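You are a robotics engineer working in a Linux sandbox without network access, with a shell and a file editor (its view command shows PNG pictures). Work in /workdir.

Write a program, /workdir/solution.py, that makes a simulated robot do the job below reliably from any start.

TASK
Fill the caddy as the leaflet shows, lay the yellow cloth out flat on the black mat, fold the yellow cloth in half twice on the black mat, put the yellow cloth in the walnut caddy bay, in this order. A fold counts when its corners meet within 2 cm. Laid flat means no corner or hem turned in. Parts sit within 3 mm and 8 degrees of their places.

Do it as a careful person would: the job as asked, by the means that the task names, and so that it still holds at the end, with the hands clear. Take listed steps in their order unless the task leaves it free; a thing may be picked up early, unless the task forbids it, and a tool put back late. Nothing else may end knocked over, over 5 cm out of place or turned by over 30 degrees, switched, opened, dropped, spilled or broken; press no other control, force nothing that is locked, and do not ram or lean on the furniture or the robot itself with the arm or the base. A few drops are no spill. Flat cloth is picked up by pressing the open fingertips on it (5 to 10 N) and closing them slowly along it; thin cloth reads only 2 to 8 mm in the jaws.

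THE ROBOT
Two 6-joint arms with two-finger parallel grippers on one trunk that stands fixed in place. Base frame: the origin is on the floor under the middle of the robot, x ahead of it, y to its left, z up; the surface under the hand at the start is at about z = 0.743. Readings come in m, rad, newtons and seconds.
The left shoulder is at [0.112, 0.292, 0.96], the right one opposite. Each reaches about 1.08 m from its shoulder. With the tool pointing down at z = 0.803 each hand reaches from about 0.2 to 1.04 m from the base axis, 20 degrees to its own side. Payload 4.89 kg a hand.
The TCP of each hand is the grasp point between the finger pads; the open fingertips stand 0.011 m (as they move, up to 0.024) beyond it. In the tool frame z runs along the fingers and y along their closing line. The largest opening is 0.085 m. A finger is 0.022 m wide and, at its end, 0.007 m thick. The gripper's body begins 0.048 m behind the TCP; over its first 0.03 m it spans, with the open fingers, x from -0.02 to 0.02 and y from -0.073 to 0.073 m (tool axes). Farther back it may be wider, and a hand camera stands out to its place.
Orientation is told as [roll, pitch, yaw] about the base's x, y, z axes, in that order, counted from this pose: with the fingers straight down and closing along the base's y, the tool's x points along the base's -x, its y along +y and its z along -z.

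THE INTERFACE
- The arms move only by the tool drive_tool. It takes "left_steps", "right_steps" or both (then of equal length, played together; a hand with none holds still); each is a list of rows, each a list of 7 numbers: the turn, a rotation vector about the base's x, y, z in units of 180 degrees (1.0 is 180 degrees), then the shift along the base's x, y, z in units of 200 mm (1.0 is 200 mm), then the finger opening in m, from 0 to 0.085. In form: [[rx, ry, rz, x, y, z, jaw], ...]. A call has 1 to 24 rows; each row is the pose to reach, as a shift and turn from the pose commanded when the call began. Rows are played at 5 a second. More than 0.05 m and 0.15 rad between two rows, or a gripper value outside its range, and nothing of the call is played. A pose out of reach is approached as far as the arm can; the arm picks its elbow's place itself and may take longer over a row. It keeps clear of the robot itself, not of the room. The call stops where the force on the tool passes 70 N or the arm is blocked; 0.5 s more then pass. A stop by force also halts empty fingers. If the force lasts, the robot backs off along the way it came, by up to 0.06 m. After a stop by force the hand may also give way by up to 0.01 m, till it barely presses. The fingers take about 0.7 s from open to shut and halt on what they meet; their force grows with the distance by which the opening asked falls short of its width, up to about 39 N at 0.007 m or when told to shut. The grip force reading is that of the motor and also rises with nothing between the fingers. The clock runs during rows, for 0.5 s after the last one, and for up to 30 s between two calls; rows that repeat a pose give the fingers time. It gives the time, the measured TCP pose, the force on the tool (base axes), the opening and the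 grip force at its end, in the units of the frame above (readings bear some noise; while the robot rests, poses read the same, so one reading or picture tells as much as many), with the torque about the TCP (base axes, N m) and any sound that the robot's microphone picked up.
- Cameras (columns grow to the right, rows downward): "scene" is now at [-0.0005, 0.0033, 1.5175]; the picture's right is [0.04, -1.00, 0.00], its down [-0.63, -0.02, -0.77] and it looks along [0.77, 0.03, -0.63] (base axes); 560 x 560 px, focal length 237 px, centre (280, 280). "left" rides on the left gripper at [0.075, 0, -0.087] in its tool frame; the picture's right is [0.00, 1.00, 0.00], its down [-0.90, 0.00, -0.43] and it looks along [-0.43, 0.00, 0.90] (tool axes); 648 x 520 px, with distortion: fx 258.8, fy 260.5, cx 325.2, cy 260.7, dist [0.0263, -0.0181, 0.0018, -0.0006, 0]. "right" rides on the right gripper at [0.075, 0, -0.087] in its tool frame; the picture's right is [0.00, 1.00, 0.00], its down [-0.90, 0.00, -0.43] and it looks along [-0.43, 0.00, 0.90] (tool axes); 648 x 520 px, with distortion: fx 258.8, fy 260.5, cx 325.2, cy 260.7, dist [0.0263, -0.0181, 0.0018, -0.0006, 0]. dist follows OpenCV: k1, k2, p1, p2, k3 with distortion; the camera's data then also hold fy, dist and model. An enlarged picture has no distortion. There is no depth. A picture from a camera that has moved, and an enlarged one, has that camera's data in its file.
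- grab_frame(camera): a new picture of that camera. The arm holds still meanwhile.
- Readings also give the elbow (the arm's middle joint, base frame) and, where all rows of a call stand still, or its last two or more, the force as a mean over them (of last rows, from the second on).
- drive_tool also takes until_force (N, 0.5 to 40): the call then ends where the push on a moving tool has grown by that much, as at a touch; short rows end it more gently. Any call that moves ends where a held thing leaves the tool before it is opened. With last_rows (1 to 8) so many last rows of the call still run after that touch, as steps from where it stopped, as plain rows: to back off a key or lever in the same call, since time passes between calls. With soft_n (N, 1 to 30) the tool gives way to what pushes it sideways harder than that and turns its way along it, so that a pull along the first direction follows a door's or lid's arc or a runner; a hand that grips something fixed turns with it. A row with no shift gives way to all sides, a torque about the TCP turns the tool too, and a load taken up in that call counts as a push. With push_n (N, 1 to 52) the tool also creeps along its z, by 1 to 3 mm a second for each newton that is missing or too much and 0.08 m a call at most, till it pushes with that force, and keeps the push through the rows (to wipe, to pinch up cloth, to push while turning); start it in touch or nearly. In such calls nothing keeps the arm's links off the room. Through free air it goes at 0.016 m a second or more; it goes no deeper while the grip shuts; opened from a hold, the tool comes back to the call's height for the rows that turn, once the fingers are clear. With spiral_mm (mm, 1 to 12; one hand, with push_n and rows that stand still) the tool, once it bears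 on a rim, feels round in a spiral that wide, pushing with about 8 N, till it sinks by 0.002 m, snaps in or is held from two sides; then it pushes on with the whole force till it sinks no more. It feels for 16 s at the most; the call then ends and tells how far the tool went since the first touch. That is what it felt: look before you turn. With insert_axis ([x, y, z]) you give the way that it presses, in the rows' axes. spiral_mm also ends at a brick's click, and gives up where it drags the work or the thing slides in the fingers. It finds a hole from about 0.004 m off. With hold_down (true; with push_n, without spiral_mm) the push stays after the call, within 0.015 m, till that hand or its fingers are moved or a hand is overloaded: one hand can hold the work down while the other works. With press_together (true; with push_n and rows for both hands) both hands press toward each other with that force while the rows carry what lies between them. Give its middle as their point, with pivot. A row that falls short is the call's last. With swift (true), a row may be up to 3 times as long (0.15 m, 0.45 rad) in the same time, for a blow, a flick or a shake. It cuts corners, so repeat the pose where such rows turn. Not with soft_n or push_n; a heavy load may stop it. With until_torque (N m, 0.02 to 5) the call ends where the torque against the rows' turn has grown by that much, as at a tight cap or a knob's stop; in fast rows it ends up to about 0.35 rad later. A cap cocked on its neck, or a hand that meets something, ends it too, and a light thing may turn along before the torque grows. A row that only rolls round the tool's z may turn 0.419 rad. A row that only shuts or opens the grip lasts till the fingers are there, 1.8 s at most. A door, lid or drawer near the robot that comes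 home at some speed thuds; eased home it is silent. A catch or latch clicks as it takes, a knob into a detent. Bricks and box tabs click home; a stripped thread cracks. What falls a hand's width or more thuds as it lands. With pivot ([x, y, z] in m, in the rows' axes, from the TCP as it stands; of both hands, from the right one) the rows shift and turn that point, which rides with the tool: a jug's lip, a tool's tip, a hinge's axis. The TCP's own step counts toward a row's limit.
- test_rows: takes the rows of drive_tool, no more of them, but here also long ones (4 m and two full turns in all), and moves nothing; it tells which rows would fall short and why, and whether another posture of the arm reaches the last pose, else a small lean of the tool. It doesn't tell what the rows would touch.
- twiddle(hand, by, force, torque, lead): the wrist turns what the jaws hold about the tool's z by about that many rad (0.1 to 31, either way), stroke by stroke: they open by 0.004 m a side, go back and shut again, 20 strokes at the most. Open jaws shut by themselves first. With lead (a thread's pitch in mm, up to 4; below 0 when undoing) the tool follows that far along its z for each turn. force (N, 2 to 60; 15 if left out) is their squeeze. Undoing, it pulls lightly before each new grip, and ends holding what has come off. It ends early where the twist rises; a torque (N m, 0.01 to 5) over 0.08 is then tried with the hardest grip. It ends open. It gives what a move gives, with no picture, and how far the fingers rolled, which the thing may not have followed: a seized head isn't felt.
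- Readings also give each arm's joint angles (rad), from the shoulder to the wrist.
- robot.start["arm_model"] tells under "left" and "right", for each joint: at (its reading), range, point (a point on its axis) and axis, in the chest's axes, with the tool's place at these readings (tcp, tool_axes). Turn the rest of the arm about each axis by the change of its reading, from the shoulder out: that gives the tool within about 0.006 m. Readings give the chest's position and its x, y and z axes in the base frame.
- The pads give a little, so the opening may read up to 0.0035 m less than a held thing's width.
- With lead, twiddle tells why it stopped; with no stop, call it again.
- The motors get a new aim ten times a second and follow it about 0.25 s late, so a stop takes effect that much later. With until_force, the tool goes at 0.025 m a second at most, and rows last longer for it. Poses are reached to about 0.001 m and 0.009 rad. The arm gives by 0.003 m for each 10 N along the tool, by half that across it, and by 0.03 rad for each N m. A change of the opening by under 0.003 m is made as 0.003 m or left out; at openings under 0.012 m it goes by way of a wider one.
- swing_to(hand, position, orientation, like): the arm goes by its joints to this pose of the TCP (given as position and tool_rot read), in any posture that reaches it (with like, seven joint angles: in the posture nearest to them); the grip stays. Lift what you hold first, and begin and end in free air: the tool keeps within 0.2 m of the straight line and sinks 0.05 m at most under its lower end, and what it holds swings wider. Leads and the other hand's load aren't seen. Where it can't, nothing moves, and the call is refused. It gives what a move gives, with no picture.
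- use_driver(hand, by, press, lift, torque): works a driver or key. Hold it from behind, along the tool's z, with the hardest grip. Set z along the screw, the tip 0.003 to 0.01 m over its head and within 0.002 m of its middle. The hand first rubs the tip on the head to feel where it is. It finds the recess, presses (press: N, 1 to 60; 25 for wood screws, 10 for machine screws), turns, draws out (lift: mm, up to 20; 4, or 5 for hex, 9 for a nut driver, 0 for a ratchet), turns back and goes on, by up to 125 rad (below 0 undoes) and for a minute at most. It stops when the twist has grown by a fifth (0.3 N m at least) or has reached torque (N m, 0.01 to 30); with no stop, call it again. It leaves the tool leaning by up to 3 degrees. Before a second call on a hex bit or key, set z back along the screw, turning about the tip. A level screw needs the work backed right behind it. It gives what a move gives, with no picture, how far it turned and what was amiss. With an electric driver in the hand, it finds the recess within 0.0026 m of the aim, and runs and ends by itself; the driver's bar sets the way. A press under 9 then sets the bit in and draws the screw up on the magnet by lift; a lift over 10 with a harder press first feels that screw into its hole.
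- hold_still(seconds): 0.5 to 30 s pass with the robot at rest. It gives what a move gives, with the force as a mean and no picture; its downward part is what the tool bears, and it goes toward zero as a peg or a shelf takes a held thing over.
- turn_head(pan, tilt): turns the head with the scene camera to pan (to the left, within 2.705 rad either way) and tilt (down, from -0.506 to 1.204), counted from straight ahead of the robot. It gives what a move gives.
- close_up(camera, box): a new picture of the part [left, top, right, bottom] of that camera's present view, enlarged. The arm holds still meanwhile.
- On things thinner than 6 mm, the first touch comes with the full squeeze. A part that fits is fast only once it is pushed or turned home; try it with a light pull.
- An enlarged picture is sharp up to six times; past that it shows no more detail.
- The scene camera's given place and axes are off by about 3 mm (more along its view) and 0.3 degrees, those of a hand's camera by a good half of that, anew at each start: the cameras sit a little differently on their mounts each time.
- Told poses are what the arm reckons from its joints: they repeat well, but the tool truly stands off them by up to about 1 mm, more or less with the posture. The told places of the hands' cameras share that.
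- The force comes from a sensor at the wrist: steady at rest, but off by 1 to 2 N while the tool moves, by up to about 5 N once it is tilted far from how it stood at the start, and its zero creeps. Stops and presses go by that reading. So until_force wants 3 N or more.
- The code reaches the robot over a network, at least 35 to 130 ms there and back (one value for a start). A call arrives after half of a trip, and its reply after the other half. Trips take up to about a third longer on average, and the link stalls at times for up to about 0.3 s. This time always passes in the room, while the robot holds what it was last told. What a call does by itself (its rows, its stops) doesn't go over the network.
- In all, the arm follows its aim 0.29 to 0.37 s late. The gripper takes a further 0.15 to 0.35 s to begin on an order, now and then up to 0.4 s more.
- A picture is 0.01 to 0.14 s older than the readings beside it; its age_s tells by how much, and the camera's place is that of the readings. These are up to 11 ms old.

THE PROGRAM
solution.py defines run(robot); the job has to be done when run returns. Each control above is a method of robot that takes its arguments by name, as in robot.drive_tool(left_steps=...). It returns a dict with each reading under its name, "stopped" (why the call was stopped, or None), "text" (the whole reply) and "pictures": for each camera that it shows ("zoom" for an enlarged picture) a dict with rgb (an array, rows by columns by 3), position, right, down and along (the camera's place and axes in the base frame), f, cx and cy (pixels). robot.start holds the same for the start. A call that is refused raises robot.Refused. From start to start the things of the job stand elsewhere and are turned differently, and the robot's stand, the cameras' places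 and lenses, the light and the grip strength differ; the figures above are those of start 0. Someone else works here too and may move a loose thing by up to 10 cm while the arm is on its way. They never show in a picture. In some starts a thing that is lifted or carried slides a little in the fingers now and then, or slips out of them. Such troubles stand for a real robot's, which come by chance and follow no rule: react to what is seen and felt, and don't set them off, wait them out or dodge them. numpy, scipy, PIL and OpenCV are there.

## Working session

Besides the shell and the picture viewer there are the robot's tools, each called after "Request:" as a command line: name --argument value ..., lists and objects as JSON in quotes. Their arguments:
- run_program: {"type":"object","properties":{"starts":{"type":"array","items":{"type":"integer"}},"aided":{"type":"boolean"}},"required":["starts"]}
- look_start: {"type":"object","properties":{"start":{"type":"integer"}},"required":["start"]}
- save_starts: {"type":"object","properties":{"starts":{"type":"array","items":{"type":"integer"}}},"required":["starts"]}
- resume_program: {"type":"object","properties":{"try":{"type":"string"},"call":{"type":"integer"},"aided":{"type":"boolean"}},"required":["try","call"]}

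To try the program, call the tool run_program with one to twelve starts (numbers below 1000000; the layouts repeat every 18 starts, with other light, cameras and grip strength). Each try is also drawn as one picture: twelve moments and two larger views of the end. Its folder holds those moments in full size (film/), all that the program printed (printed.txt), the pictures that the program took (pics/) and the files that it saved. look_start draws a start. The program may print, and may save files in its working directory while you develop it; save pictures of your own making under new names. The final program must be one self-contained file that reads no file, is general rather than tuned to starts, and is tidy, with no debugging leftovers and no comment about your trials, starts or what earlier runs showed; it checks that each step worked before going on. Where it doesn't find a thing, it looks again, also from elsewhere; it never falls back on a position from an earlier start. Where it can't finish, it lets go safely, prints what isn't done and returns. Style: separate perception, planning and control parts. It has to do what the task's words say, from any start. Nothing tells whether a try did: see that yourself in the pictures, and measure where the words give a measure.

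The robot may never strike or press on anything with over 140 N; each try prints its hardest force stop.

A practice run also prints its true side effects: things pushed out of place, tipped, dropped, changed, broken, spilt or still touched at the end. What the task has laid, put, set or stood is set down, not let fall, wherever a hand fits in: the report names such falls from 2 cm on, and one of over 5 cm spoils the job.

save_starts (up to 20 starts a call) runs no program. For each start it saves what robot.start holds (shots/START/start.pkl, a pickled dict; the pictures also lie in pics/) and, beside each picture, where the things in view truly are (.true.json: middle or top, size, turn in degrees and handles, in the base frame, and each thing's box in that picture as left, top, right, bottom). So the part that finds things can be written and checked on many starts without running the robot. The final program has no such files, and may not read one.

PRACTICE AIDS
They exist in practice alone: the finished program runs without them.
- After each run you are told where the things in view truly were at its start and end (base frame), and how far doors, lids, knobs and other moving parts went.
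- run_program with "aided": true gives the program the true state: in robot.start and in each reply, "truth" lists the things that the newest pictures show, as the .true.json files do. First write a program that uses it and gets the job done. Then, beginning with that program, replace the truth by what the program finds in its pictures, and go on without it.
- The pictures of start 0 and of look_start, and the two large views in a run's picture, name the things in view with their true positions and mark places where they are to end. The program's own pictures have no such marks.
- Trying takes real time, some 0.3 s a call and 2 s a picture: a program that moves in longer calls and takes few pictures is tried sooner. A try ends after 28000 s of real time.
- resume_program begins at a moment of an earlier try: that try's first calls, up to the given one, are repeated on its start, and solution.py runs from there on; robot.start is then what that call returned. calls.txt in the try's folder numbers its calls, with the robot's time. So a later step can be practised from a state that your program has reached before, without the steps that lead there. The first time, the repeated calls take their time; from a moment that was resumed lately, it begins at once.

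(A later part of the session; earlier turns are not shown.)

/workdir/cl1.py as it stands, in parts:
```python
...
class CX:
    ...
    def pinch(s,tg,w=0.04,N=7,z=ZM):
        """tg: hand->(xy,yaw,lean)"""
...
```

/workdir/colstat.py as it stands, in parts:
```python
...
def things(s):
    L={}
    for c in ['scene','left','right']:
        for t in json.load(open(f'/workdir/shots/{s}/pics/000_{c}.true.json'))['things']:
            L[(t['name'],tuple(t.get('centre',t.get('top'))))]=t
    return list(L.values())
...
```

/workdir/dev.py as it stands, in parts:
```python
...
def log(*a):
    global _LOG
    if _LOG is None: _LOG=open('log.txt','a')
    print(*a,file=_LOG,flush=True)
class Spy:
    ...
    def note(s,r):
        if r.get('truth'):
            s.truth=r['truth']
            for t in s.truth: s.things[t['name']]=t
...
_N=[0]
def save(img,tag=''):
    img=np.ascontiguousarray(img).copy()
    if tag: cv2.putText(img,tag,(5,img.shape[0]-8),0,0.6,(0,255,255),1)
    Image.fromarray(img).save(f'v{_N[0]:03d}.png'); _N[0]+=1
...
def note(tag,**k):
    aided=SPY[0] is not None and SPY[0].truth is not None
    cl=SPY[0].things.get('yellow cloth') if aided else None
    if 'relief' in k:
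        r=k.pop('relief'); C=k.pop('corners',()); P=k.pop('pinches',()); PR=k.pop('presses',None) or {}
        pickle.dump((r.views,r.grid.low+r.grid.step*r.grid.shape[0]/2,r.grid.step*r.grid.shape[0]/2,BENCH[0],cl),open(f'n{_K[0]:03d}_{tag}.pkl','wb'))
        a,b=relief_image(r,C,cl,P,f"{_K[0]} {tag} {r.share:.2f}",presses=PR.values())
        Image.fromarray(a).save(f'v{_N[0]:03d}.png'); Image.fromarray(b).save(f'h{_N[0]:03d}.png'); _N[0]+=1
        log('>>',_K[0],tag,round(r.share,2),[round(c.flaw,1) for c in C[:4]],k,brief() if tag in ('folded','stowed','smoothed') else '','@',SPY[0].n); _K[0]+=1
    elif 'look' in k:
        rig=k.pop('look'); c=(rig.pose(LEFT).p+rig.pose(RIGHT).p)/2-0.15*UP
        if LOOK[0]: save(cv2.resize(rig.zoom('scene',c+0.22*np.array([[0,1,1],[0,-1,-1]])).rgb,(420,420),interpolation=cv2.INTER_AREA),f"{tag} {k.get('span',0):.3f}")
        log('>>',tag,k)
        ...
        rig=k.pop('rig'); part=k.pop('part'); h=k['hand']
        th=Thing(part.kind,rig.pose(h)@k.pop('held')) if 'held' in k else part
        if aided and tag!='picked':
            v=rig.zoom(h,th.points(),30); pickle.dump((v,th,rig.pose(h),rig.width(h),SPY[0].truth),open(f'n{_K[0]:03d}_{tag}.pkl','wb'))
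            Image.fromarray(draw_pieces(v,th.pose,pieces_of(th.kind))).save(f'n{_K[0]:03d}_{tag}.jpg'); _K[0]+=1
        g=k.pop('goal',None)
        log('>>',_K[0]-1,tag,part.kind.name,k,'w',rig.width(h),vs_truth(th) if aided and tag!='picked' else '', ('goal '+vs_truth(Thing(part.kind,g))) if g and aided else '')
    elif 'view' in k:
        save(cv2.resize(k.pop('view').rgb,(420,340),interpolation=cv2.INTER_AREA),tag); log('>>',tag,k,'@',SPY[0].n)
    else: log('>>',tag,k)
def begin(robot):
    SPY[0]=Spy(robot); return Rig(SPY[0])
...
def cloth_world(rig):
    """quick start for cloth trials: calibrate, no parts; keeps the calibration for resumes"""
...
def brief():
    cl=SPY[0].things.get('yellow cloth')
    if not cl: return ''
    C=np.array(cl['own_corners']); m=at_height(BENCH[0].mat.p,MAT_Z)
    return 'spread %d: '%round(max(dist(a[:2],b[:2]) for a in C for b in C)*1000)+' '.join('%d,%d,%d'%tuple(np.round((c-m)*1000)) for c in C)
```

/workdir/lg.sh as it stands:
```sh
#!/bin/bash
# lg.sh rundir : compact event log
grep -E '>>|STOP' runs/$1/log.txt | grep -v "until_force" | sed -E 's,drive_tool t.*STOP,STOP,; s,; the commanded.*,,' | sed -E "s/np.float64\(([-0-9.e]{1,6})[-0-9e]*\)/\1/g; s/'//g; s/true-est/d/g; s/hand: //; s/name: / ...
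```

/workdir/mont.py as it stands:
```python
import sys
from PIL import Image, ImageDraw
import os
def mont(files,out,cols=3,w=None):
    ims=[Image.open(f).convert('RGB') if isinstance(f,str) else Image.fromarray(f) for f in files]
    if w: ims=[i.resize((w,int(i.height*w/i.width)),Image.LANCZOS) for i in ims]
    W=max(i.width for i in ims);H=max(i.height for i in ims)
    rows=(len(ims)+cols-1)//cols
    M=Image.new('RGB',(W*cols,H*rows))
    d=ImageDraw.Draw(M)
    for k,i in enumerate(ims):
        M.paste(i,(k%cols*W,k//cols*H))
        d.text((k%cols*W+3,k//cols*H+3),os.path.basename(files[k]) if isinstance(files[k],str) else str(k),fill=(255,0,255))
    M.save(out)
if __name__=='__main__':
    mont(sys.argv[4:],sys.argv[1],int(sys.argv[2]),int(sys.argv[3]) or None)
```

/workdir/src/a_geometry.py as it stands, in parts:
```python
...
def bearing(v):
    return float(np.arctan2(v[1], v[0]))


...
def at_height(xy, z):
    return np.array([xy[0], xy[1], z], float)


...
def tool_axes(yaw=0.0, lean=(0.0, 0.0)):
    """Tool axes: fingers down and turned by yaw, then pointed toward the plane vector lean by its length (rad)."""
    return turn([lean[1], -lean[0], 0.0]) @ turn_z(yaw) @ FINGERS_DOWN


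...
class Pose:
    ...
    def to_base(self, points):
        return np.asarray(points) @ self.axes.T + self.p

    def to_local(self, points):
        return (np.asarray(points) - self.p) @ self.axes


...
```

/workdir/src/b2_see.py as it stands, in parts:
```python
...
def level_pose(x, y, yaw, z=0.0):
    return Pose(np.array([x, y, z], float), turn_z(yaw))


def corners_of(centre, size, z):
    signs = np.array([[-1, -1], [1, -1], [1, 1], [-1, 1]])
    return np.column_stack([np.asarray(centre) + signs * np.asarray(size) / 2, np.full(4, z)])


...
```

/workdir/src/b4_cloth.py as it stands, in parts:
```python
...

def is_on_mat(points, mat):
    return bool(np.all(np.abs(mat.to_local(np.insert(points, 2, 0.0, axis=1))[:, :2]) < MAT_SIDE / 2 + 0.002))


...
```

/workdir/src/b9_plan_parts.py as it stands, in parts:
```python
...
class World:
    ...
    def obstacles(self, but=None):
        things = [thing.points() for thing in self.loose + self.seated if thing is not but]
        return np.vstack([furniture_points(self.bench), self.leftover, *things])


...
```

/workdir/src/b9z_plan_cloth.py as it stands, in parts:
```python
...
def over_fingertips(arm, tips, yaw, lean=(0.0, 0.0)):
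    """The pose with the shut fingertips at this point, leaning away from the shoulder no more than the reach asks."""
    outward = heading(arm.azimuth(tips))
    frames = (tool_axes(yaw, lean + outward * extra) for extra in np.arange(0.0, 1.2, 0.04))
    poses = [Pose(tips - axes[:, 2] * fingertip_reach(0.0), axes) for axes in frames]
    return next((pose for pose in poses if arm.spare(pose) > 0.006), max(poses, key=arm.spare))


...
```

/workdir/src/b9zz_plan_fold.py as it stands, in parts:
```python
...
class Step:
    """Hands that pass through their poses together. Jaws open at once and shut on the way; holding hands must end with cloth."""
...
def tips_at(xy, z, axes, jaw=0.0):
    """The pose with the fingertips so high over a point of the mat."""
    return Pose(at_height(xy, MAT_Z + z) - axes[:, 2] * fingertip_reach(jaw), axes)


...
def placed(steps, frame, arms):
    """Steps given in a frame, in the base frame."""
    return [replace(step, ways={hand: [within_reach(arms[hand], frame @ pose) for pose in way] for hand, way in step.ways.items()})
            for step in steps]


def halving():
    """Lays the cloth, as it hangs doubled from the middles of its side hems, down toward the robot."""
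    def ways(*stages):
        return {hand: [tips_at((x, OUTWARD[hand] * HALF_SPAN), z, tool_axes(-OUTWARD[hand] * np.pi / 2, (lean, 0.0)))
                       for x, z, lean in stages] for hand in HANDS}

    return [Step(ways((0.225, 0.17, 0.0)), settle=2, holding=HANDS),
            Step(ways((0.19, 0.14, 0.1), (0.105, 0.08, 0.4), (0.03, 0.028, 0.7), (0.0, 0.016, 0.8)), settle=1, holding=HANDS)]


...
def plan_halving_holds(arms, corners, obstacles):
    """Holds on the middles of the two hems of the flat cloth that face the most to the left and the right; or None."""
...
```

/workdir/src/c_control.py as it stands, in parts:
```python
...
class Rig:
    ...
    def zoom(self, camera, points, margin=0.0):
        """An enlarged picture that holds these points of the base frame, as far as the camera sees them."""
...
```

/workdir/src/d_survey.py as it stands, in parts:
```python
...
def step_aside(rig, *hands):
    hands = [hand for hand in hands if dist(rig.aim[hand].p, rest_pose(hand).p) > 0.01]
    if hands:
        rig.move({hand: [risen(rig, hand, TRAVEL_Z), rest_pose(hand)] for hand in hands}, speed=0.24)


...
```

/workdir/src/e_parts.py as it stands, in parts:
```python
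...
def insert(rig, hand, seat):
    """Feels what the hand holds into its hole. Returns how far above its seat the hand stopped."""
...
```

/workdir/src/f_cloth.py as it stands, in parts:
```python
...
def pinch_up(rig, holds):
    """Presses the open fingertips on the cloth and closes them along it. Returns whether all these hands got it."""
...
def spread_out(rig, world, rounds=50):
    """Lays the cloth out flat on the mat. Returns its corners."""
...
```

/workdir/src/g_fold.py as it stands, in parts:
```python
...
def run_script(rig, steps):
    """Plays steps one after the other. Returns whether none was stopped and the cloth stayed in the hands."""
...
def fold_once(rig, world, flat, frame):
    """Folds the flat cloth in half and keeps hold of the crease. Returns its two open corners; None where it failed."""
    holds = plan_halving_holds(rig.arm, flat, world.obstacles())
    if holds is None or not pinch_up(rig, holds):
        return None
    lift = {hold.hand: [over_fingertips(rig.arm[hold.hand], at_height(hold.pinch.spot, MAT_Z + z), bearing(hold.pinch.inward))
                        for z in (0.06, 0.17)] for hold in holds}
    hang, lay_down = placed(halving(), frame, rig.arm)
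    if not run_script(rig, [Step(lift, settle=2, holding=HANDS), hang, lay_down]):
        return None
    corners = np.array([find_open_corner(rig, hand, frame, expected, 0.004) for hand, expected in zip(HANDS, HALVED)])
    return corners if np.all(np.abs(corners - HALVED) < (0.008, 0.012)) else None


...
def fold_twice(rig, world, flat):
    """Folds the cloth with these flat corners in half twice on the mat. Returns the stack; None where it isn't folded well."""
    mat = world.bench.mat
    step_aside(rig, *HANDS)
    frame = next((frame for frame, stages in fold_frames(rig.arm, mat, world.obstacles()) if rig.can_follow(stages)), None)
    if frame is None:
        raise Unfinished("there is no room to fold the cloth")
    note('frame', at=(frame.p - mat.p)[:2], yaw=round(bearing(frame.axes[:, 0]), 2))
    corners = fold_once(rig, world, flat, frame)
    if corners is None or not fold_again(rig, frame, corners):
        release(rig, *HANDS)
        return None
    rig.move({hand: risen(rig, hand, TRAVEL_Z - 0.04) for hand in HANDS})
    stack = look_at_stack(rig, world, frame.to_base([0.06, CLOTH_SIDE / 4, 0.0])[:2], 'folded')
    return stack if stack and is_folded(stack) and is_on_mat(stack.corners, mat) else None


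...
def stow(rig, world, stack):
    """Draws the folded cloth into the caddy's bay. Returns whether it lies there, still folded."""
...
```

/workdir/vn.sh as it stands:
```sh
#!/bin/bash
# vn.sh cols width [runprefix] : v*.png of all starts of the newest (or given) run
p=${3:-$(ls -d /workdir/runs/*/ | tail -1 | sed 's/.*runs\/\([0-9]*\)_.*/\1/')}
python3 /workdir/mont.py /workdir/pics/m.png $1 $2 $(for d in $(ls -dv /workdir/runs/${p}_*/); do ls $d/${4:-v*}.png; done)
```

```bash
cd /workdir && cat src/b9z_plan_cloth.py
```

```text
# =============================================================================
# Planning: pinching and carrying the cloth
# =============================================================================

PINCH_JAW, WIDE_JAW = 0.042, 0.052
TAIL = 0.015
HANG_Z = MAT_Z + CLOTH_SIDE - 0.01
FINGER_WIDTH, FINGER_THICKNESS = 0.022, 0.007


@dataclass
class Pinch:
    """Where to pinch the cloth up: the jaws close along closing, and the corner's diagonal runs along inward."""
    spot: np.ndarray
    closing: np.ndarray
    inward: np.ndarray
    ground: float
    top: float
    flaw: float
    jaw: float = PINCH_JAW


def footprints(spot, closing, jaw, margin):
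    """Points under each of the two fingertips."""
    offsets = [[side * depth * closing + width * across(closing)
                for depth in (jaw / 2, jaw / 2 + FINGER_THICKNESS + margin)
                for width in (-FINGER_WIDTH / 2 - margin, 0.0, FINGER_WIDTH / 2 + margin)] for side in (-1, 1)]
    return np.asarray(spot)[..., None, None, :] + np.array(offsets)


def pinches_at(corner, relief, jaw=PINCH_JAW):
    """Pinches across either edge of a corner or along its diagonal, as near its tip as both fingertips are on cloth."""
    spots = Grid.around(corner.tip, 0.06, 0.0015).points(0.0)[..., :2].reshape(-1, 2)
    pinches = []
    for closing, penalty in ((across(corner.edges[0]), 0.0), (-across(corner.edges[1]), 0.0), (corner.inward, 1.0)):
        covered = relief.at(relief.mask, footprints(spots, closing, jaw, 0.0015)).min((1, 2)) > 0.5
        if covered.any():
            depth = np.where(covered, np.linalg.norm(spots - corner.tip - closing * jaw / 2, axis=1), np.inf)
            spot = spots[np.argmin(depth)]
            under = footprints(spot, closing, jaw, 0.0)
            heights, grounds = relief.at(relief.height, under), relief.at(relief.ground, under)
            flaw = penalty + depth.min() / 0.02 + heights.mean(1).max() / 0.015 + np.ptp(grounds) / 0.002
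            pinches.append(Pinch(spot, closing, corner.inward, grounds.max(), heights.max(), corner.flaw + flaw, jaw))
    return pinches


def pinches_across(hem, relief, jaw=WIDE_JAW):
    """A pinch across a hem near each of its ends, where the cloth lies low under both fingertips; or None."""
    pinches = []
    for end, along in zip(hem.ends, (hem.along, -hem.along)):
        insets = np.arange(0.008, 0.08, 0.001)
        spots = end + np.outer(insets, along) + hem.inward * (TAIL + (jaw + FINGER_THICKNESS) / 2)
        covered = relief.at(relief.mask, footprints(spots, hem.inward, jaw, 0.003)).min((1, 2)) > 0.5
        under = footprints(spots, hem.inward, jaw, 0.0)
        heights, grounds = relief.at(relief.height, under), relief.at(relief.ground, under)
        flaws = np.where(covered, insets / 0.015 + np.maximum(heights.mean(2).max(1) - 0.005, 0) / 0.004, np.inf)
        best = np.argmin(flaws)
        if not covered[best]:
            return None
        diagonal = unit(hem.inward + along)
        pinches.append(Pinch(spots[best], hem.inward, diagonal, grounds[best].max(), heights[best].max(), flaws[best], jaw))
    return pinches


def fingertip_pose(arm, spot, z, yaw, jaw):
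    """The pose with both fingertips down at a spot, leaning about the closing line as far as the reach asks."""
    side = heading(yaw) * np.sign(heading(yaw) @ heading(arm.azimuth(at_height(spot, z))))
    for lean in np.arange(0.0, 0.65, 0.05):
        axes = tool_axes(yaw, side * lean)
        pose = Pose(at_height(spot, z + FINGER_WIDTH / 2 * np.sin(lean)) - axes[:, 2] * fingertip_reach(jaw), axes)
        if arm.spare(pose) > 0.004 and arm.spare(pose.raised(0.04)) > 0.002:
            return pose
    return None


@dataclass
class Hold:
    """A hand's hold on the cloth: its pose at the pinch, and its yaw less the bearing of the corner's diagonal."""
    hand: str
    pinch: Pinch
    pose: Pose
    twist: float
    cost: float


@dataclass
class Lay:
    """A plan to lay the cloth by two holds, ahead (way +1) or back (-1); slack where it has to be stretched first."""
    holds: dict
    way: int
    slack: bool
    cost: float


def holds_for(hand, arm, pinches, obstacles):
    """The ways in which a hand can make these pinches, the best first."""
    found = []
    for pinch, side in itertools.product(pinches, (-1, 1)):
        yaw = bearing(pinch.closing) + side * np.pi / 2
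        pose = fingertip_pose(arm, pinch.spot, pinch.ground, yaw, pinch.jaw)
        if pose is not None and room(arm, hand_body(pinch.jaw), pose, obstacles) > 0.004:
            twist = yaw - bearing(pinch.inward)
            camera_inward = max(0.0, OUTWARD[hand] * np.sin(twist - OUTWARD[hand] * np.pi / 2))
            found.append(Hold(hand, pinch, pose, twist, pinch.flaw + 3 * strain(arm, pose) + 0.5 * camera_inward))
    return sorted(found, key=lambda hold: hold.cost)


def trailing(hand, way, spread=np.pi / 4):
    """The bearing of a held corner's diagonal while the cloth is laid toward way (+1: ahead, -1: back) by both hands."""
    return bearing([-way * np.cos(spread), -OUTWARD[hand] * np.sin(spread)])


def pair_poses(arms, centre, line, span, z, yaws, lean=0.0):
    """Both hands a span apart with their fingertips at height z; line is the bearing from the right to the left one."""
    ahead = -across(heading(line))
    return {hand: over_fingertips(arms[hand], at_height(np.asarray(centre[:2]) + heading(line) * OUTWARD[hand] * span / 2, z),
                                  yaws[hand], ahead * lean) for hand in HANDS}


def over_fingertips(arm, tips, yaw, lean=(0.0, 0.0)):
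    """The pose with the shut fingertips at this point, leaning away from the shoulder no more than the reach asks."""
    outward = heading(arm.azimuth(tips))
    frames = (tool_axes(yaw, lean + outward * extra) for extra in np.arange(0.0, 1.2, 0.04))
    poses = [Pose(tips - axes[:, 2] * fingertip_reach(0.0), axes) for axes in frames]
    return next((pose for pose in poses if arm.spare(pose) > 0.006), max(poses, key=arm.spare))


def fingertips(pose):
    return pose.to_base([0.0, 0.0, fingertip_reach(0.0)])


def raising_path(arms, poses, centre, z):
    """Brings two hands from these poses up and side by side, without pulling the cloth between them."""
    left, right = (fingertips(poses[hand])[:2] for hand in HANDS)
    line, span = bearing(left - right), dist(left, right)
    yaws = {hand: arms[hand].angles(poses[hand])[0] for hand in HANDS}
    swing = wrap(np.pi / 2 - line)
    return [pair_poses(arms, (left + right) / 2 * (1 - share) + centre[:2] * share, line + swing * share, span - 0.003,
                       MAT_Z + 0.06 + (z - MAT_Z - 0.06) * height, {hand: yaws[hand] + swing * share for hand in HANDS})
            for share, height in ((0.0, 0.0), (0.15, 0.35), (0.4, 0.65), (0.7, 0.9), (1.0, 1.0))]


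def path_is_clear(arms, path, obstacles):
    """Whether both hands can follow a path of pose pairs, clear of the things and each other, and without unwinding."""
    for before, poses in zip(path[:1] + path, path):
        if capsule_gap(*(arms[hand].capsules(poses[hand], 0.0) for hand in HANDS)) < ARM_GAP + 0.004:
            return False
        for hand, arm in arms.items():
            unwinds = abs(arm.angles(poses[hand])[0] - arm.angles(before[hand])[0]) > np.pi
            if unwinds or room(arm, hand_body(0.0), poses[hand], obstacles) < 0.004:
                return False
    return True


def first_clear(arms, plans, mat, obstacles):
    """The cheapest of these lays for which both hands have room all the way; or None."""
    for plan in sorted(plans, key=lambda plan: plan.cost)[:60]:
        poses = {hand: hold.pose for hand, hold in plan.holds.items()}
        if capsule_gap(*(arms[hand].capsules(hold.pose, hold.pinch.jaw) for hand, hold in plan.holds.items())) > ARM_GAP + 0.004:
            yaws = {hand: trailing(hand, plan.way) + hold.twist for hand, hold in plan.holds.items()}
            path = [poses, *raising_path(arms, poses, mat.p, HANG_Z), pair_poses(arms, mat.p, np.pi / 2, 0.24, HANG_Z, yaws)]
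            if path_is_clear(arms, path, obstacles):
                return plan
    return None


def plan_corner_lay(arms, options, is_open, mat, obstacles):
    """The best lay by two of the holds in {hand: [Hold]}; or None."""
    plans = []
    for left, right, way in itertools.product(options[LEFT], options[RIGHT], (-1, 1)):
        line = fingertips(left.pose)[:2] - fingertips(right.pose)[:2]
        span, swing = np.linalg.norm(line), wrap(np.pi / 2 - bearing(line))
        if span < 0.1 or abs(swing) > 1.9:
            continue
        turns = [wrap(trailing(hold.hand, way) + hold.twist - yaw_and_lean(hold.pose.axes)[0] - swing) for hold in (left, right)]
        cost = left.cost + right.cost + 0.8 * abs(swing) + 1.2 * np.abs(turns).sum() + 60 * max(0.0, span - 0.27)
        if is_open:
            cost += 30 * max(0.0, 0.22 - span) + 1.5 * sum(abs(hold.pinch.closing @ unit(line)) for hold in (left, right))
        plans.append(Lay({LEFT: left, RIGHT: right}, way, True, cost))
    return first_clear(arms, plans, mat, obstacles)


def plan_hem_lay(arms, relief, doubt, mat, obstacles):
    """The best lay by the ends of a hem, rather not the one that faces along doubt; or None."""
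    plans = []
    for hem, way in itertools.product(find_hems(relief), (-1, 1)):
        pinches = pinches_across(hem, relief)
        swing = wrap(bearing([-way, 0.0]) - bearing(hem.inward))
        if pinches is None or abs(swing) > 1.9:
            continue
        holds = {}
        for hand, pinch in zip(HANDS, pinches[::-way]):
            yaw = -OUTWARD[hand] * np.pi / 2 - swing
            pose = fingertip_pose(arms[hand], pinch.spot, pinch.ground, yaw, pinch.jaw)
            if pose is not None and room(arms[hand], hand_body(pinch.jaw), pose, obstacles) > 0.004:
                cost = pinch.flaw + 2 * np.hypot(*yaw_and_lean(pose.axes)[1])
                holds[hand] = Hold(hand, pinch, pose, yaw - bearing(pinch.inward), cost)
        if len(holds) == 2 and dist(*(pinch.spot for pinch in pinches)) > 0.14:
            cost = sum(hold.cost for hold in holds.values()) + abs(CLOTH_SIDE - hem.length) / 0.01 + 4 * max(0.0, 1 - hem.share)
            cost += abs(swing) + 2 * max(0.0, -hem.inward @ doubt)
            plans.append(Lay(holds, way, hem.length < CLOTH_SIDE - 0.02, cost))
    return first_clear(arms, plans, mat, obstacles)


def plan_opening(arms, relief, anchor, doubt, mat, obstacles):
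    """The next step toward an open cloth: a lay, or else None and the single holds that could draw it out.

    anchor is a hold that a hand has already, if any.
    """
    is_open = anchor is None and relief.share > 0.42
    by_hem = plan_hem_lay(arms, relief, doubt, mat, obstacles) if is_open else None
    if by_hem and by_hem.cost < 7.0:
        return by_hem, []
    corners = [corner for corner in find_corners(relief) if anchor is None or dist(corner.tip, anchor.pose.p[:2]) > 0.15]
    pinches = [pinch for corner in corners[:5] for pinch in pinches_at(corner, relief)]
    singles = {hand: holds_for(hand, arms[hand], pinches, obstacles) for hand in HANDS if anchor is None or hand != anchor.hand}
    options = {hand: [hold for hold in found if hold.pinch.flaw < 5.0 or anchor or is_open] for hand, found in singles.items()}
    if anchor is not None:
        options[anchor.hand] = [anchor] if anchor.pinch.flaw < 5.0 else []
    plan = plan_corner_lay(arms, options, is_open, mat, obstacles) or by_hem
    return plan, sorted(itertools.chain(*singles.values()), key=lambda hold: hold.cost)


@dataclass
class Press:
    """Shut fingertips pressed on the cloth at a pose, over cloth this high, and drawn along by a shift."""
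    pose: Pose
    top: float
    shift: np.ndarray
    cost: float


def press_near(arm, relief, point, shift, obstacles):
    """The best way for a hand to press on low cloth near a point and draw it by a shift; or None."""
    spots = Grid.around(point, 0.045, 0.002).points(0.0)[..., :2].reshape(-1, 2)
    depths = relief.at(ndimage.distance_transform_edt(relief.mask) * relief.grid.step, spots)
    tops = relief.at(cv2.dilate(relief.height, disc(5)), spots)
    costs = np.where(depths > 0.011, np.linalg.norm(spots - point, axis=1) / 0.015 + tops / 0.012, np.inf)
    best = np.argmin(costs)
    presses = []
    for yaw in bearing(shift) + np.arange(4) * np.pi / 2:
        ends = [fingertip_pose(arm, spots[best] + share * shift, relief.at(relief.ground, spots[best]), yaw, 0.0) for share in (0, 1)]
        if all(ends) and np.isfinite(costs[best]):
            share = int(strain(arm, ends[1]) > strain(arm, ends[0]))
            pose = ends[share].shifted(-share * at_height(shift, 0))
            if all(room(arm, hand_body(0.0), pose.shifted(at_height(shift, 0) * k), obstacles) > 0.004 for k in (0, 1)):
                facing = abs(np.cos(yaw - bearing(shift))) + 0.3 * np.sin(yaw) * np.sign(arm.base[1])
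                presses.append(Press(pose, tops[best], at_height(shift, 0), costs[best] + 3 * strain(arm, pose) + 0.3 * facing))
    return min(presses, key=lambda press: press.cost, default=None)


def plan_presses(arms, relief, choices, obstacles):
    """The best way for both hands to make one of these choices, each a cost and two (point, shift) pairs; or None."""
    plans = []
    for (cost, *jobs), hands in itertools.product(choices, (HANDS, HANDS[::-1])):
        presses = {hand: press_near(arms[hand], relief, *job, obstacles) for hand, job in zip(hands, jobs)}
        if all(presses.values()) and all(
                capsule_gap(*(arms[hand].capsules(press.pose.shifted(press.shift * share), 0.0) for hand, press in presses.items())) > 0.02
                for share in (0, 1)):
            plans.append((cost + sum(press.cost for press in presses.values()), presses))
    return min(plans, key=lambda plan: plan[0], default=(0, None))[1]


def plan_stroke(arms, relief, square, obstacles):
    """Presses that draw out the side of the cloth that falls shortest, or one place of it against a hold."""
    side = np.argmax(np.sort(square.gaps, axis=1)[:, 14:].mean(1))
    ends, outward = [side, (side + 1) % 4], square.outward(side)
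    lacks = square.corners - square.tips
    middle = square.gaps[side, 10:31].max()
    if min(lacks[ends] @ outward) > 0.015:
        jobs = [(square.tips[k], lacks[k] + 0.012 * outward + 0.004 * unit(square.corners[k] - square.pose.p[:2])) for k in ends]
        presses = plan_presses(arms, relief, [(0.0, *jobs)], obstacles)
        if presses:
            return presses
    worst = np.argmax(np.linalg.norm(lacks, axis=1))
    point, lack = square.tips[worst], lacks[worst]
    if middle > np.linalg.norm(lack):
        goal = np.linspace(*square.corners[ends], 41)[10 + np.argmax(square.gaps[side, 10:31])]
        point, lack = goal - outward * middle, outward * middle
    holds = (square.tips + np.roll(square.tips, 1, 0)) / 2
    choices = [(8 * (1 + unit(hold - point) @ unit(lack)), (point, lack + 0.006 * unit(lack)), (hold, 0.001 * unit(hold - point)))
               for hold in (*square.tips, *holds) if unit(hold - point) @ unit(lack) < -0.5 and dist(hold, point) > 0.18]
    return plan_presses(arms, relief, choices, obstacles)


def plan_centring(arms, relief, square, mat, obstacles):
    """Presses that draw the flat cloth to the middle of the mat by its two leading corners."""
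    shift = mat.p[:2] - square.pose.p[:2]
    choices = [(-8 * square.outward(side) @ unit(shift), *((square.tips[k], shift) for k in (side, (side + 1) % 4)))
               for side in range(4) if square.outward(side) @ unit(shift) > 0.3]
    return plan_presses(arms, relief, choices, obstacles)
```

```bash
cd /workdir && ./lg.sh 061_start0 260; ls runs/061_start0/pics | tail -20; cat solution.py
```

```text
0 flat 1.03 [] {gaps: [3, 2, 3, 3]} @ 6
frame {at: array([-0.12 , 0.0251]), yaw: -0.0}
pinch {w: [(left, 0.0019, 3.0, 0.0), (right, 0.0019, 3.7, 0.0)]}
corner {at: array([131., 159.]), true: [[112.0, 161.0], [134.0, 151.0]]} @ 16
corner {at: array([ 131., -146.]), true: [[135.0, -146.0], [133.0, -134.0]]} @ 17
corner {at: array([136., 155.]), true: [[122.0, 58.0], [124.0, 59.0], [113.0, 154.0], [136.0, 145.0]]} @ 33
1 folded 0.26 [] {stack: (array([153., 156.]), 0.96, 0.019)} spread 32: -12,188,5 -17,190,4 -31,195,4 -3,180,1 @ 42
191_left.json
191_left.png
192_right.json
192_right.png
194_zoom.json
194_zoom.png
196_zoom.json
196_zoom.png
198_zoom.json
198_zoom.png
209_zoom.json
209_zoom.png
210_zoom.json
210_zoom.png
228_zoom.json
228_zoom.png
236_zoom.json
236_zoom.png
238_zoom.json
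238_zoom.png
import sys; sys.path.insert(0,'/workdir')
from dev import *
def run(robot):
    g=begin(robot); w=cloth_world(g)
    try:
        st=fold_twice(g,w,spread_out(g,w,16))
        print('folded',st is not None)
        if st: print('stowed',stow(g,w,st))
    except Unfinished as e: print(e)
```

```bash
cd /workdir && python3 mont.py pics/m.png 2 600 runs/061_start0/pics/209_zoom.png runs/061_start0/pics/210_zoom.png runs/061_start0/pics/196_zoom.png runs/061_start0/pics/228_zoom.png
```

```text
(no output)
```

View /workdir/pics/m.png

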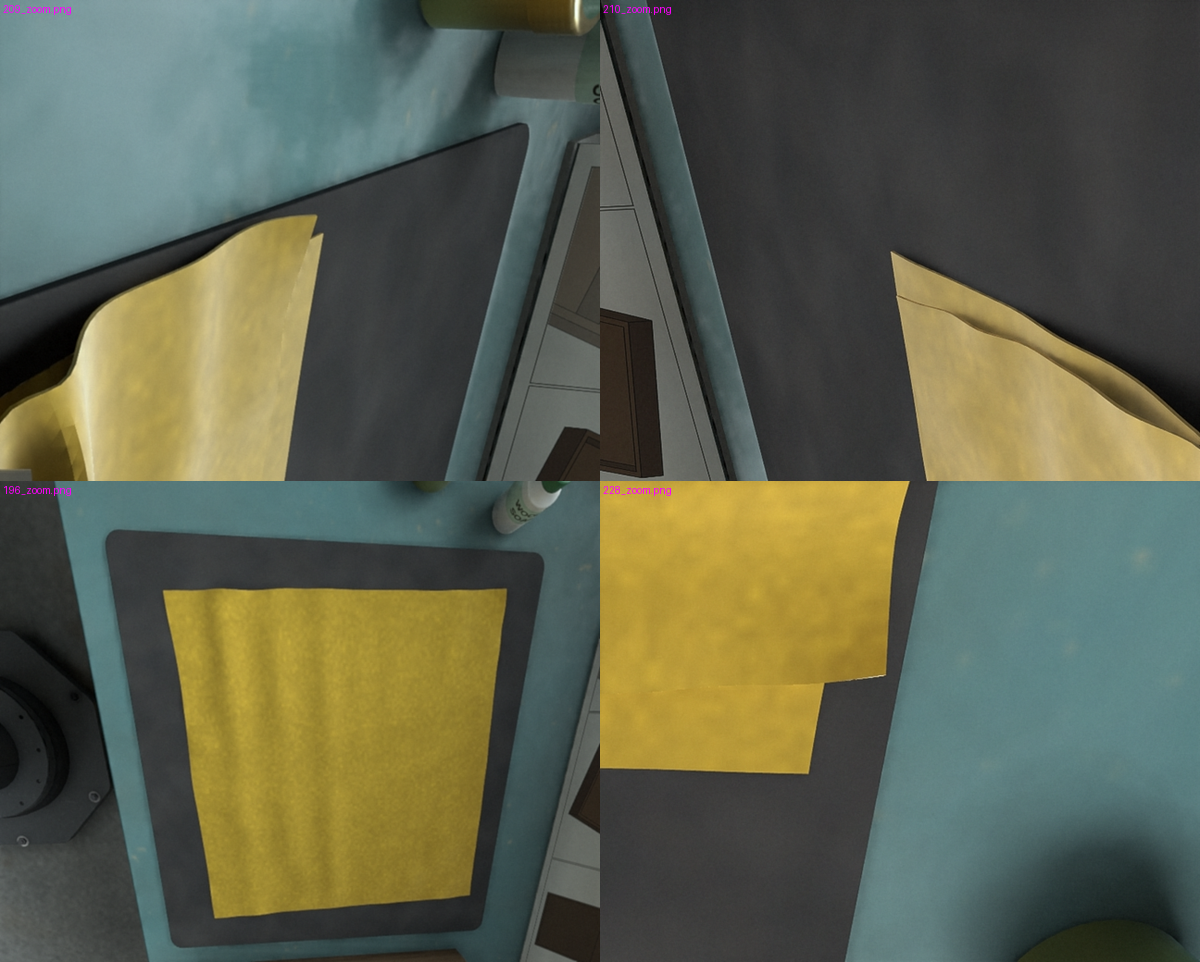

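```bash
cd /workdir && cat > solution.py <<'EOF'
import sys; sys.path.insert(0,'/workdir')
from dev import *
def ways(*stages):
    return {hand: [tips_at((x, OUTWARD[hand] * HALF_SPAN), z, tool_axes(-OUTWARD[hand] * np.pi / 2, (lean, 0.0)))
                   for x, z, lean in stages] for hand in HANDS}
def tr(g,frame,tag):
    v=g.zoom('scene',frame.to_base([[0.2,0.2,MAT_Z+0.2],[0.2,-0.2,MAT_Z+0.2],[0,0.2,MAT_Z],[0,-0.2,MAT_Z]]))
    save(cv2.resize(v.rgb,(420,420),interpolation=cv2.INTER_AREA),tag)
    C=sorted([((frame.to_local(c)-(0,0,MAT_Z))*1000).round().astype(int).tolist() for c in SPY[0].things['yellow cloth']['own_corners']],key=lambda c:-c[1])
    log('>>',tag,C,SPY[0].n)
def run(robot):
    g=begin(robot); w=cloth_world(g); mat=w.bench.mat
    flat=spread_out(g,w,16)
    step_aside(g,*HANDS)
    frame=mat@level_pose(-0.12,0.025,0.0)
    holds = plan_halving_holds(g.arm, flat, w.obstacles())
    pinch_up(g, holds)
    lift = {hold.hand: [over_fingertips(g.arm[hold.hand], at_height(hold.pinch.spot, MAT_Z + z), bearing(hold.pinch.inward))
                        for z in (0.06, 0.17)] for hold in holds}
    run_script(g,[Step(lift,settle=2)])
    A=((0.19, 0.14, 0.1), (0.105, 0.08, 0.4), (0.03, 0.028, 0.7), (0.0, 0.016, 0.8))
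    B=((0.21, 0.14, 0.1), (0.13, 0.105, 0.3), (0.06, 0.06, 0.55), (0.0, 0.016, 0.8))
    C=((0.21, 0.14, 0.3), (0.13, 0.11, 0.6), (0.05, 0.07, 0.8), (0.0, 0.016, 0.8))
    for name,P in (('A',A),('B',B),('C',C)):
        run_script(g,placed([Step(ways((0.225,0.17,0.0)),settle=2)],frame,g.arm))
        tr(g,frame,'hang')
        run_script(g,placed([Step(ways(*P),settle=1)],frame,g.arm))
        tr(g,frame,name)
        run_script(g,placed([Step(ways((0.08,0.1,0.4)))],frame,g.arm))
EOF
```

```text
(no output)
```

Request:
resume_program --try "051_start0" --call 150 --aided true

```text
start 0: the program ran to its end; ended at 407 s after 31 calls; force stops 0; side effects: ck cloth is still touched; picture: runs/062_start0/film.png
truly, at the start (base frame, m): table oil bottle middle [0.774, 0.377, 0.784], turned -178.0 degrees; wood soap bottle middle [0.806, 0.225, 0.78], turned -103.0 degrees; touch up pen middle [0.813, 0.435, 0.792], turned -90.0 degrees; cork block middle [0.894, 0.285, 0.763], turned 140.0 degrees; wax tin middle [0.736, 0.256, 0.758], turned 47.0 degrees; wax applicator middle [0.879, 0.463, 0.765], turned 92.0 degrees; filler stick middle [0.839, 0.501, 0.766], turned -176.0 degrees; filler stick middle [0.669, 0.337, 0.766], turned -126.0 degrees; filler stick middle [0.958, 0.379, 0.766], turned -73.0 degrees; yellow cloth middle [0.576, 0.372, 0.762], its own corners [[0.529, 0.411, 0.741], [0.563, 0.317, 0.741], [0.535, 0.358, 0.789], [0.609, 0.491, 0.741]], 20% lying open; black mat top [0.662, 0.015, 0.743], turned -90.0 degrees; walnut caddy bay top [0.601, -0.305, 0.746], turned -90.0 degrees; pen holder middle [0.747, 0.435, 0.752], turned -90.0 degrees; walnut caddy middle [0.657, -0.305, 0.757], turned -90.0 degrees
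truly, at the end (base frame, m): table oil bottle middle [0.774, 0.377, 0.784], turned -178.0 degrees; wood soap bottle middle [0.806, 0.225, 0.78], turned -103.0 degrees; touch up pen middle [0.813, 0.435, 0.792], turned -90.0 degrees; cork block middle [0.894, 0.285, 0.763], turned 140.0 degrees; wax tin middle [0.736, 0.256, 0.758], turned 47.0 degrees; wax applicator middle [0.879, 0.463, 0.765], turned 92.0 degrees; filler stick middle [0.839, 0.501, 0.766], turned -176.0 degrees; yellow cloth middle [0.638, 0.042, 0.781], its own corners [[0.679, -0.108, 0.744], [0.68, -0.103, 0.745], [0.675, 0.192, 0.751], [0.677, 0.19, 0.744]], 25% lying open; black mat top [0.662, 0.015, 0.743], turned -90.0 degrees; walnut caddy bay top [0.601, -0.305, 0.746], turned -90.0 degrees; walnut caddy middle [0.657, -0.305, 0.757], turned -90.0 degrees; pen holder middle [0.747, 0.435, 0.752], turned -90.0 degrees; leaflet middle [1.008, -0.028, 0.873], turned -91.0 degrees
```

```bash
cd /workdir && r=$(ls runs | tail -1); ./lg.sh $r 200; ./vn.sh 4 380
```

```text
0 flat 1.03 [] {gaps: [4, 3, 2, 3]} @ 6
pinch {w: [(left, 0.0015, 3.0, 0.0), (right, 0.0019, 3.6, 0.0)]}
hang [[242, 151, 41], [223, 143, 36], [215, -140, 34], [213, -150, 42]] 14
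A [[127, 152, 9], [133, 145, 1], [133, -144, 1], [125, -153, 1]] 16
hang [[253, 152, 43], [231, 150, 36], [235, -141, 31], [234, -147, 31]] 19
B [[127, 152, 9], [133, 150, 1], [133, -143, 2], [134, -148, 1]] 21
hang [[256, 151, 43], [234, 150, 36], [237, -142, 31], [237, -147, 31]] 24
C [[128, 153, 9], [133, 151, 1], [134, -142, 2], [136, -147, 1]] 26
```

View /workdir/pics/m.png

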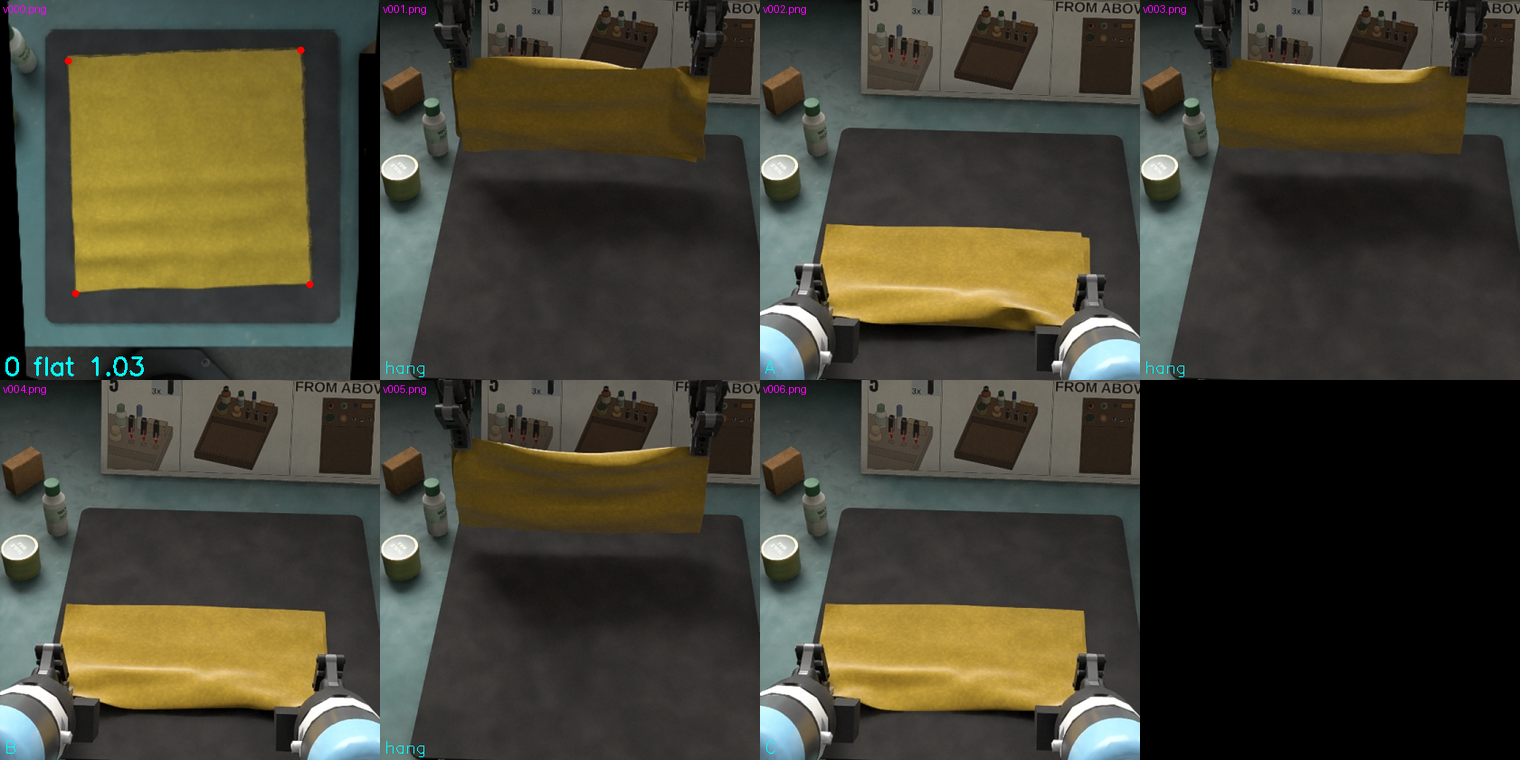

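```bash
cd /workdir && python3 - <<'EOF'
import re
p='src/b9zz_plan_fold.py'; s=open(p).read()
s=s.replace("ways((0.19, 0.14, 0.1), (0.105, 0.08, 0.4), (0.03, 0.028, 0.7), (0.0, 0.016, 0.8))","ways((0.21, 0.14, 0.1), (0.13, 0.105, 0.3), (0.06, 0.06, 0.55), (0.0, 0.016, 0.8))")
open(p,'w').write(s)
p='src/g_fold.py'; s=open(p).read()
s=s.replace("""    corners = np.array([find_open""","""    note('keep', rig_=rig, what='halved', frame=frame, box=frame.to_base(corners_of((0.08, 0.0), (0.2, 0.36), MAT_Z)))
    corners = np.array([find_open""")
s=s.replace("""    corners = fold_once(rig, world, flat, frame)
""","""    note('keep', rig_=rig, what='flat', frame=flat, box=mat.to_base(corners_of((0.0, 0.0), (0.37, 0.37), MAT_Z)))
    corners = fold_once(rig, world, flat, frame)
""")
s=s.replace("is_on_mat(stack.corners, mat) else None","is_on_mat(stack.corners, mat, 0.012) else None")
open(p,'w').write(s)
p='src/b4_cloth.py'; s=open(p).read()
s=s.replace("def is_on_mat(points, mat):","def is_on_mat(points, mat, overhang=0.002):").replace("< MAT_SIDE / 2 + 0.002))","< MAT_SIDE / 2 + overhang))")
open(p,'w').write(s)
p='dev.py'; s=open(p).read()
s=s.replace("""    if 'relief' in k:
        r=k.pop""","""    if tag=='keep':
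        v=k['rig_'].zoom('scene',k['box']); cl=SPY[0].things.get('yellow cloth')
        pickle.dump((v,k['frame'],cl),open(f"k{_N[0]:03d}_{k['what']}.pkl",'wb'))
        if k['what']!='flat': save(cv2.resize(v.rgb,(420,420),interpolation=cv2.INTER_AREA),k['what'])
        else: _N[0]+=1
    elif 'relief' in k:
        r=k.pop""")
s=s.replace("""        save(cv2.resize(k.pop('view').rgb,(420,340),interpolation=cv2.INTER_AREA),tag); log""","""        Image.fromarray(cv2.resize(k.pop('view').rgb,(420,340),interpolation=cv2.INTER_AREA)).save(f'c{_N[0]:03d}_{SPY[0].n}.png'); log""")
open(p,'w').write(s)
EOF
cat > solution.py <<'EOF'
import sys; sys.path.insert(0,'/workdir')
from dev import *
def run(robot):
    g=begin(robot); w=cloth_world(g)
    try:
        st=fold_twice(g,w,spread_out(g,w,16))
        print('folded',st is not None,g.reading['time'])
        if st: print('stowed',stow(g,w,st),brief())
    except Unfinished as e: print(e)
EOF
python3 -c "import dev"
```

```text
(no output)
```

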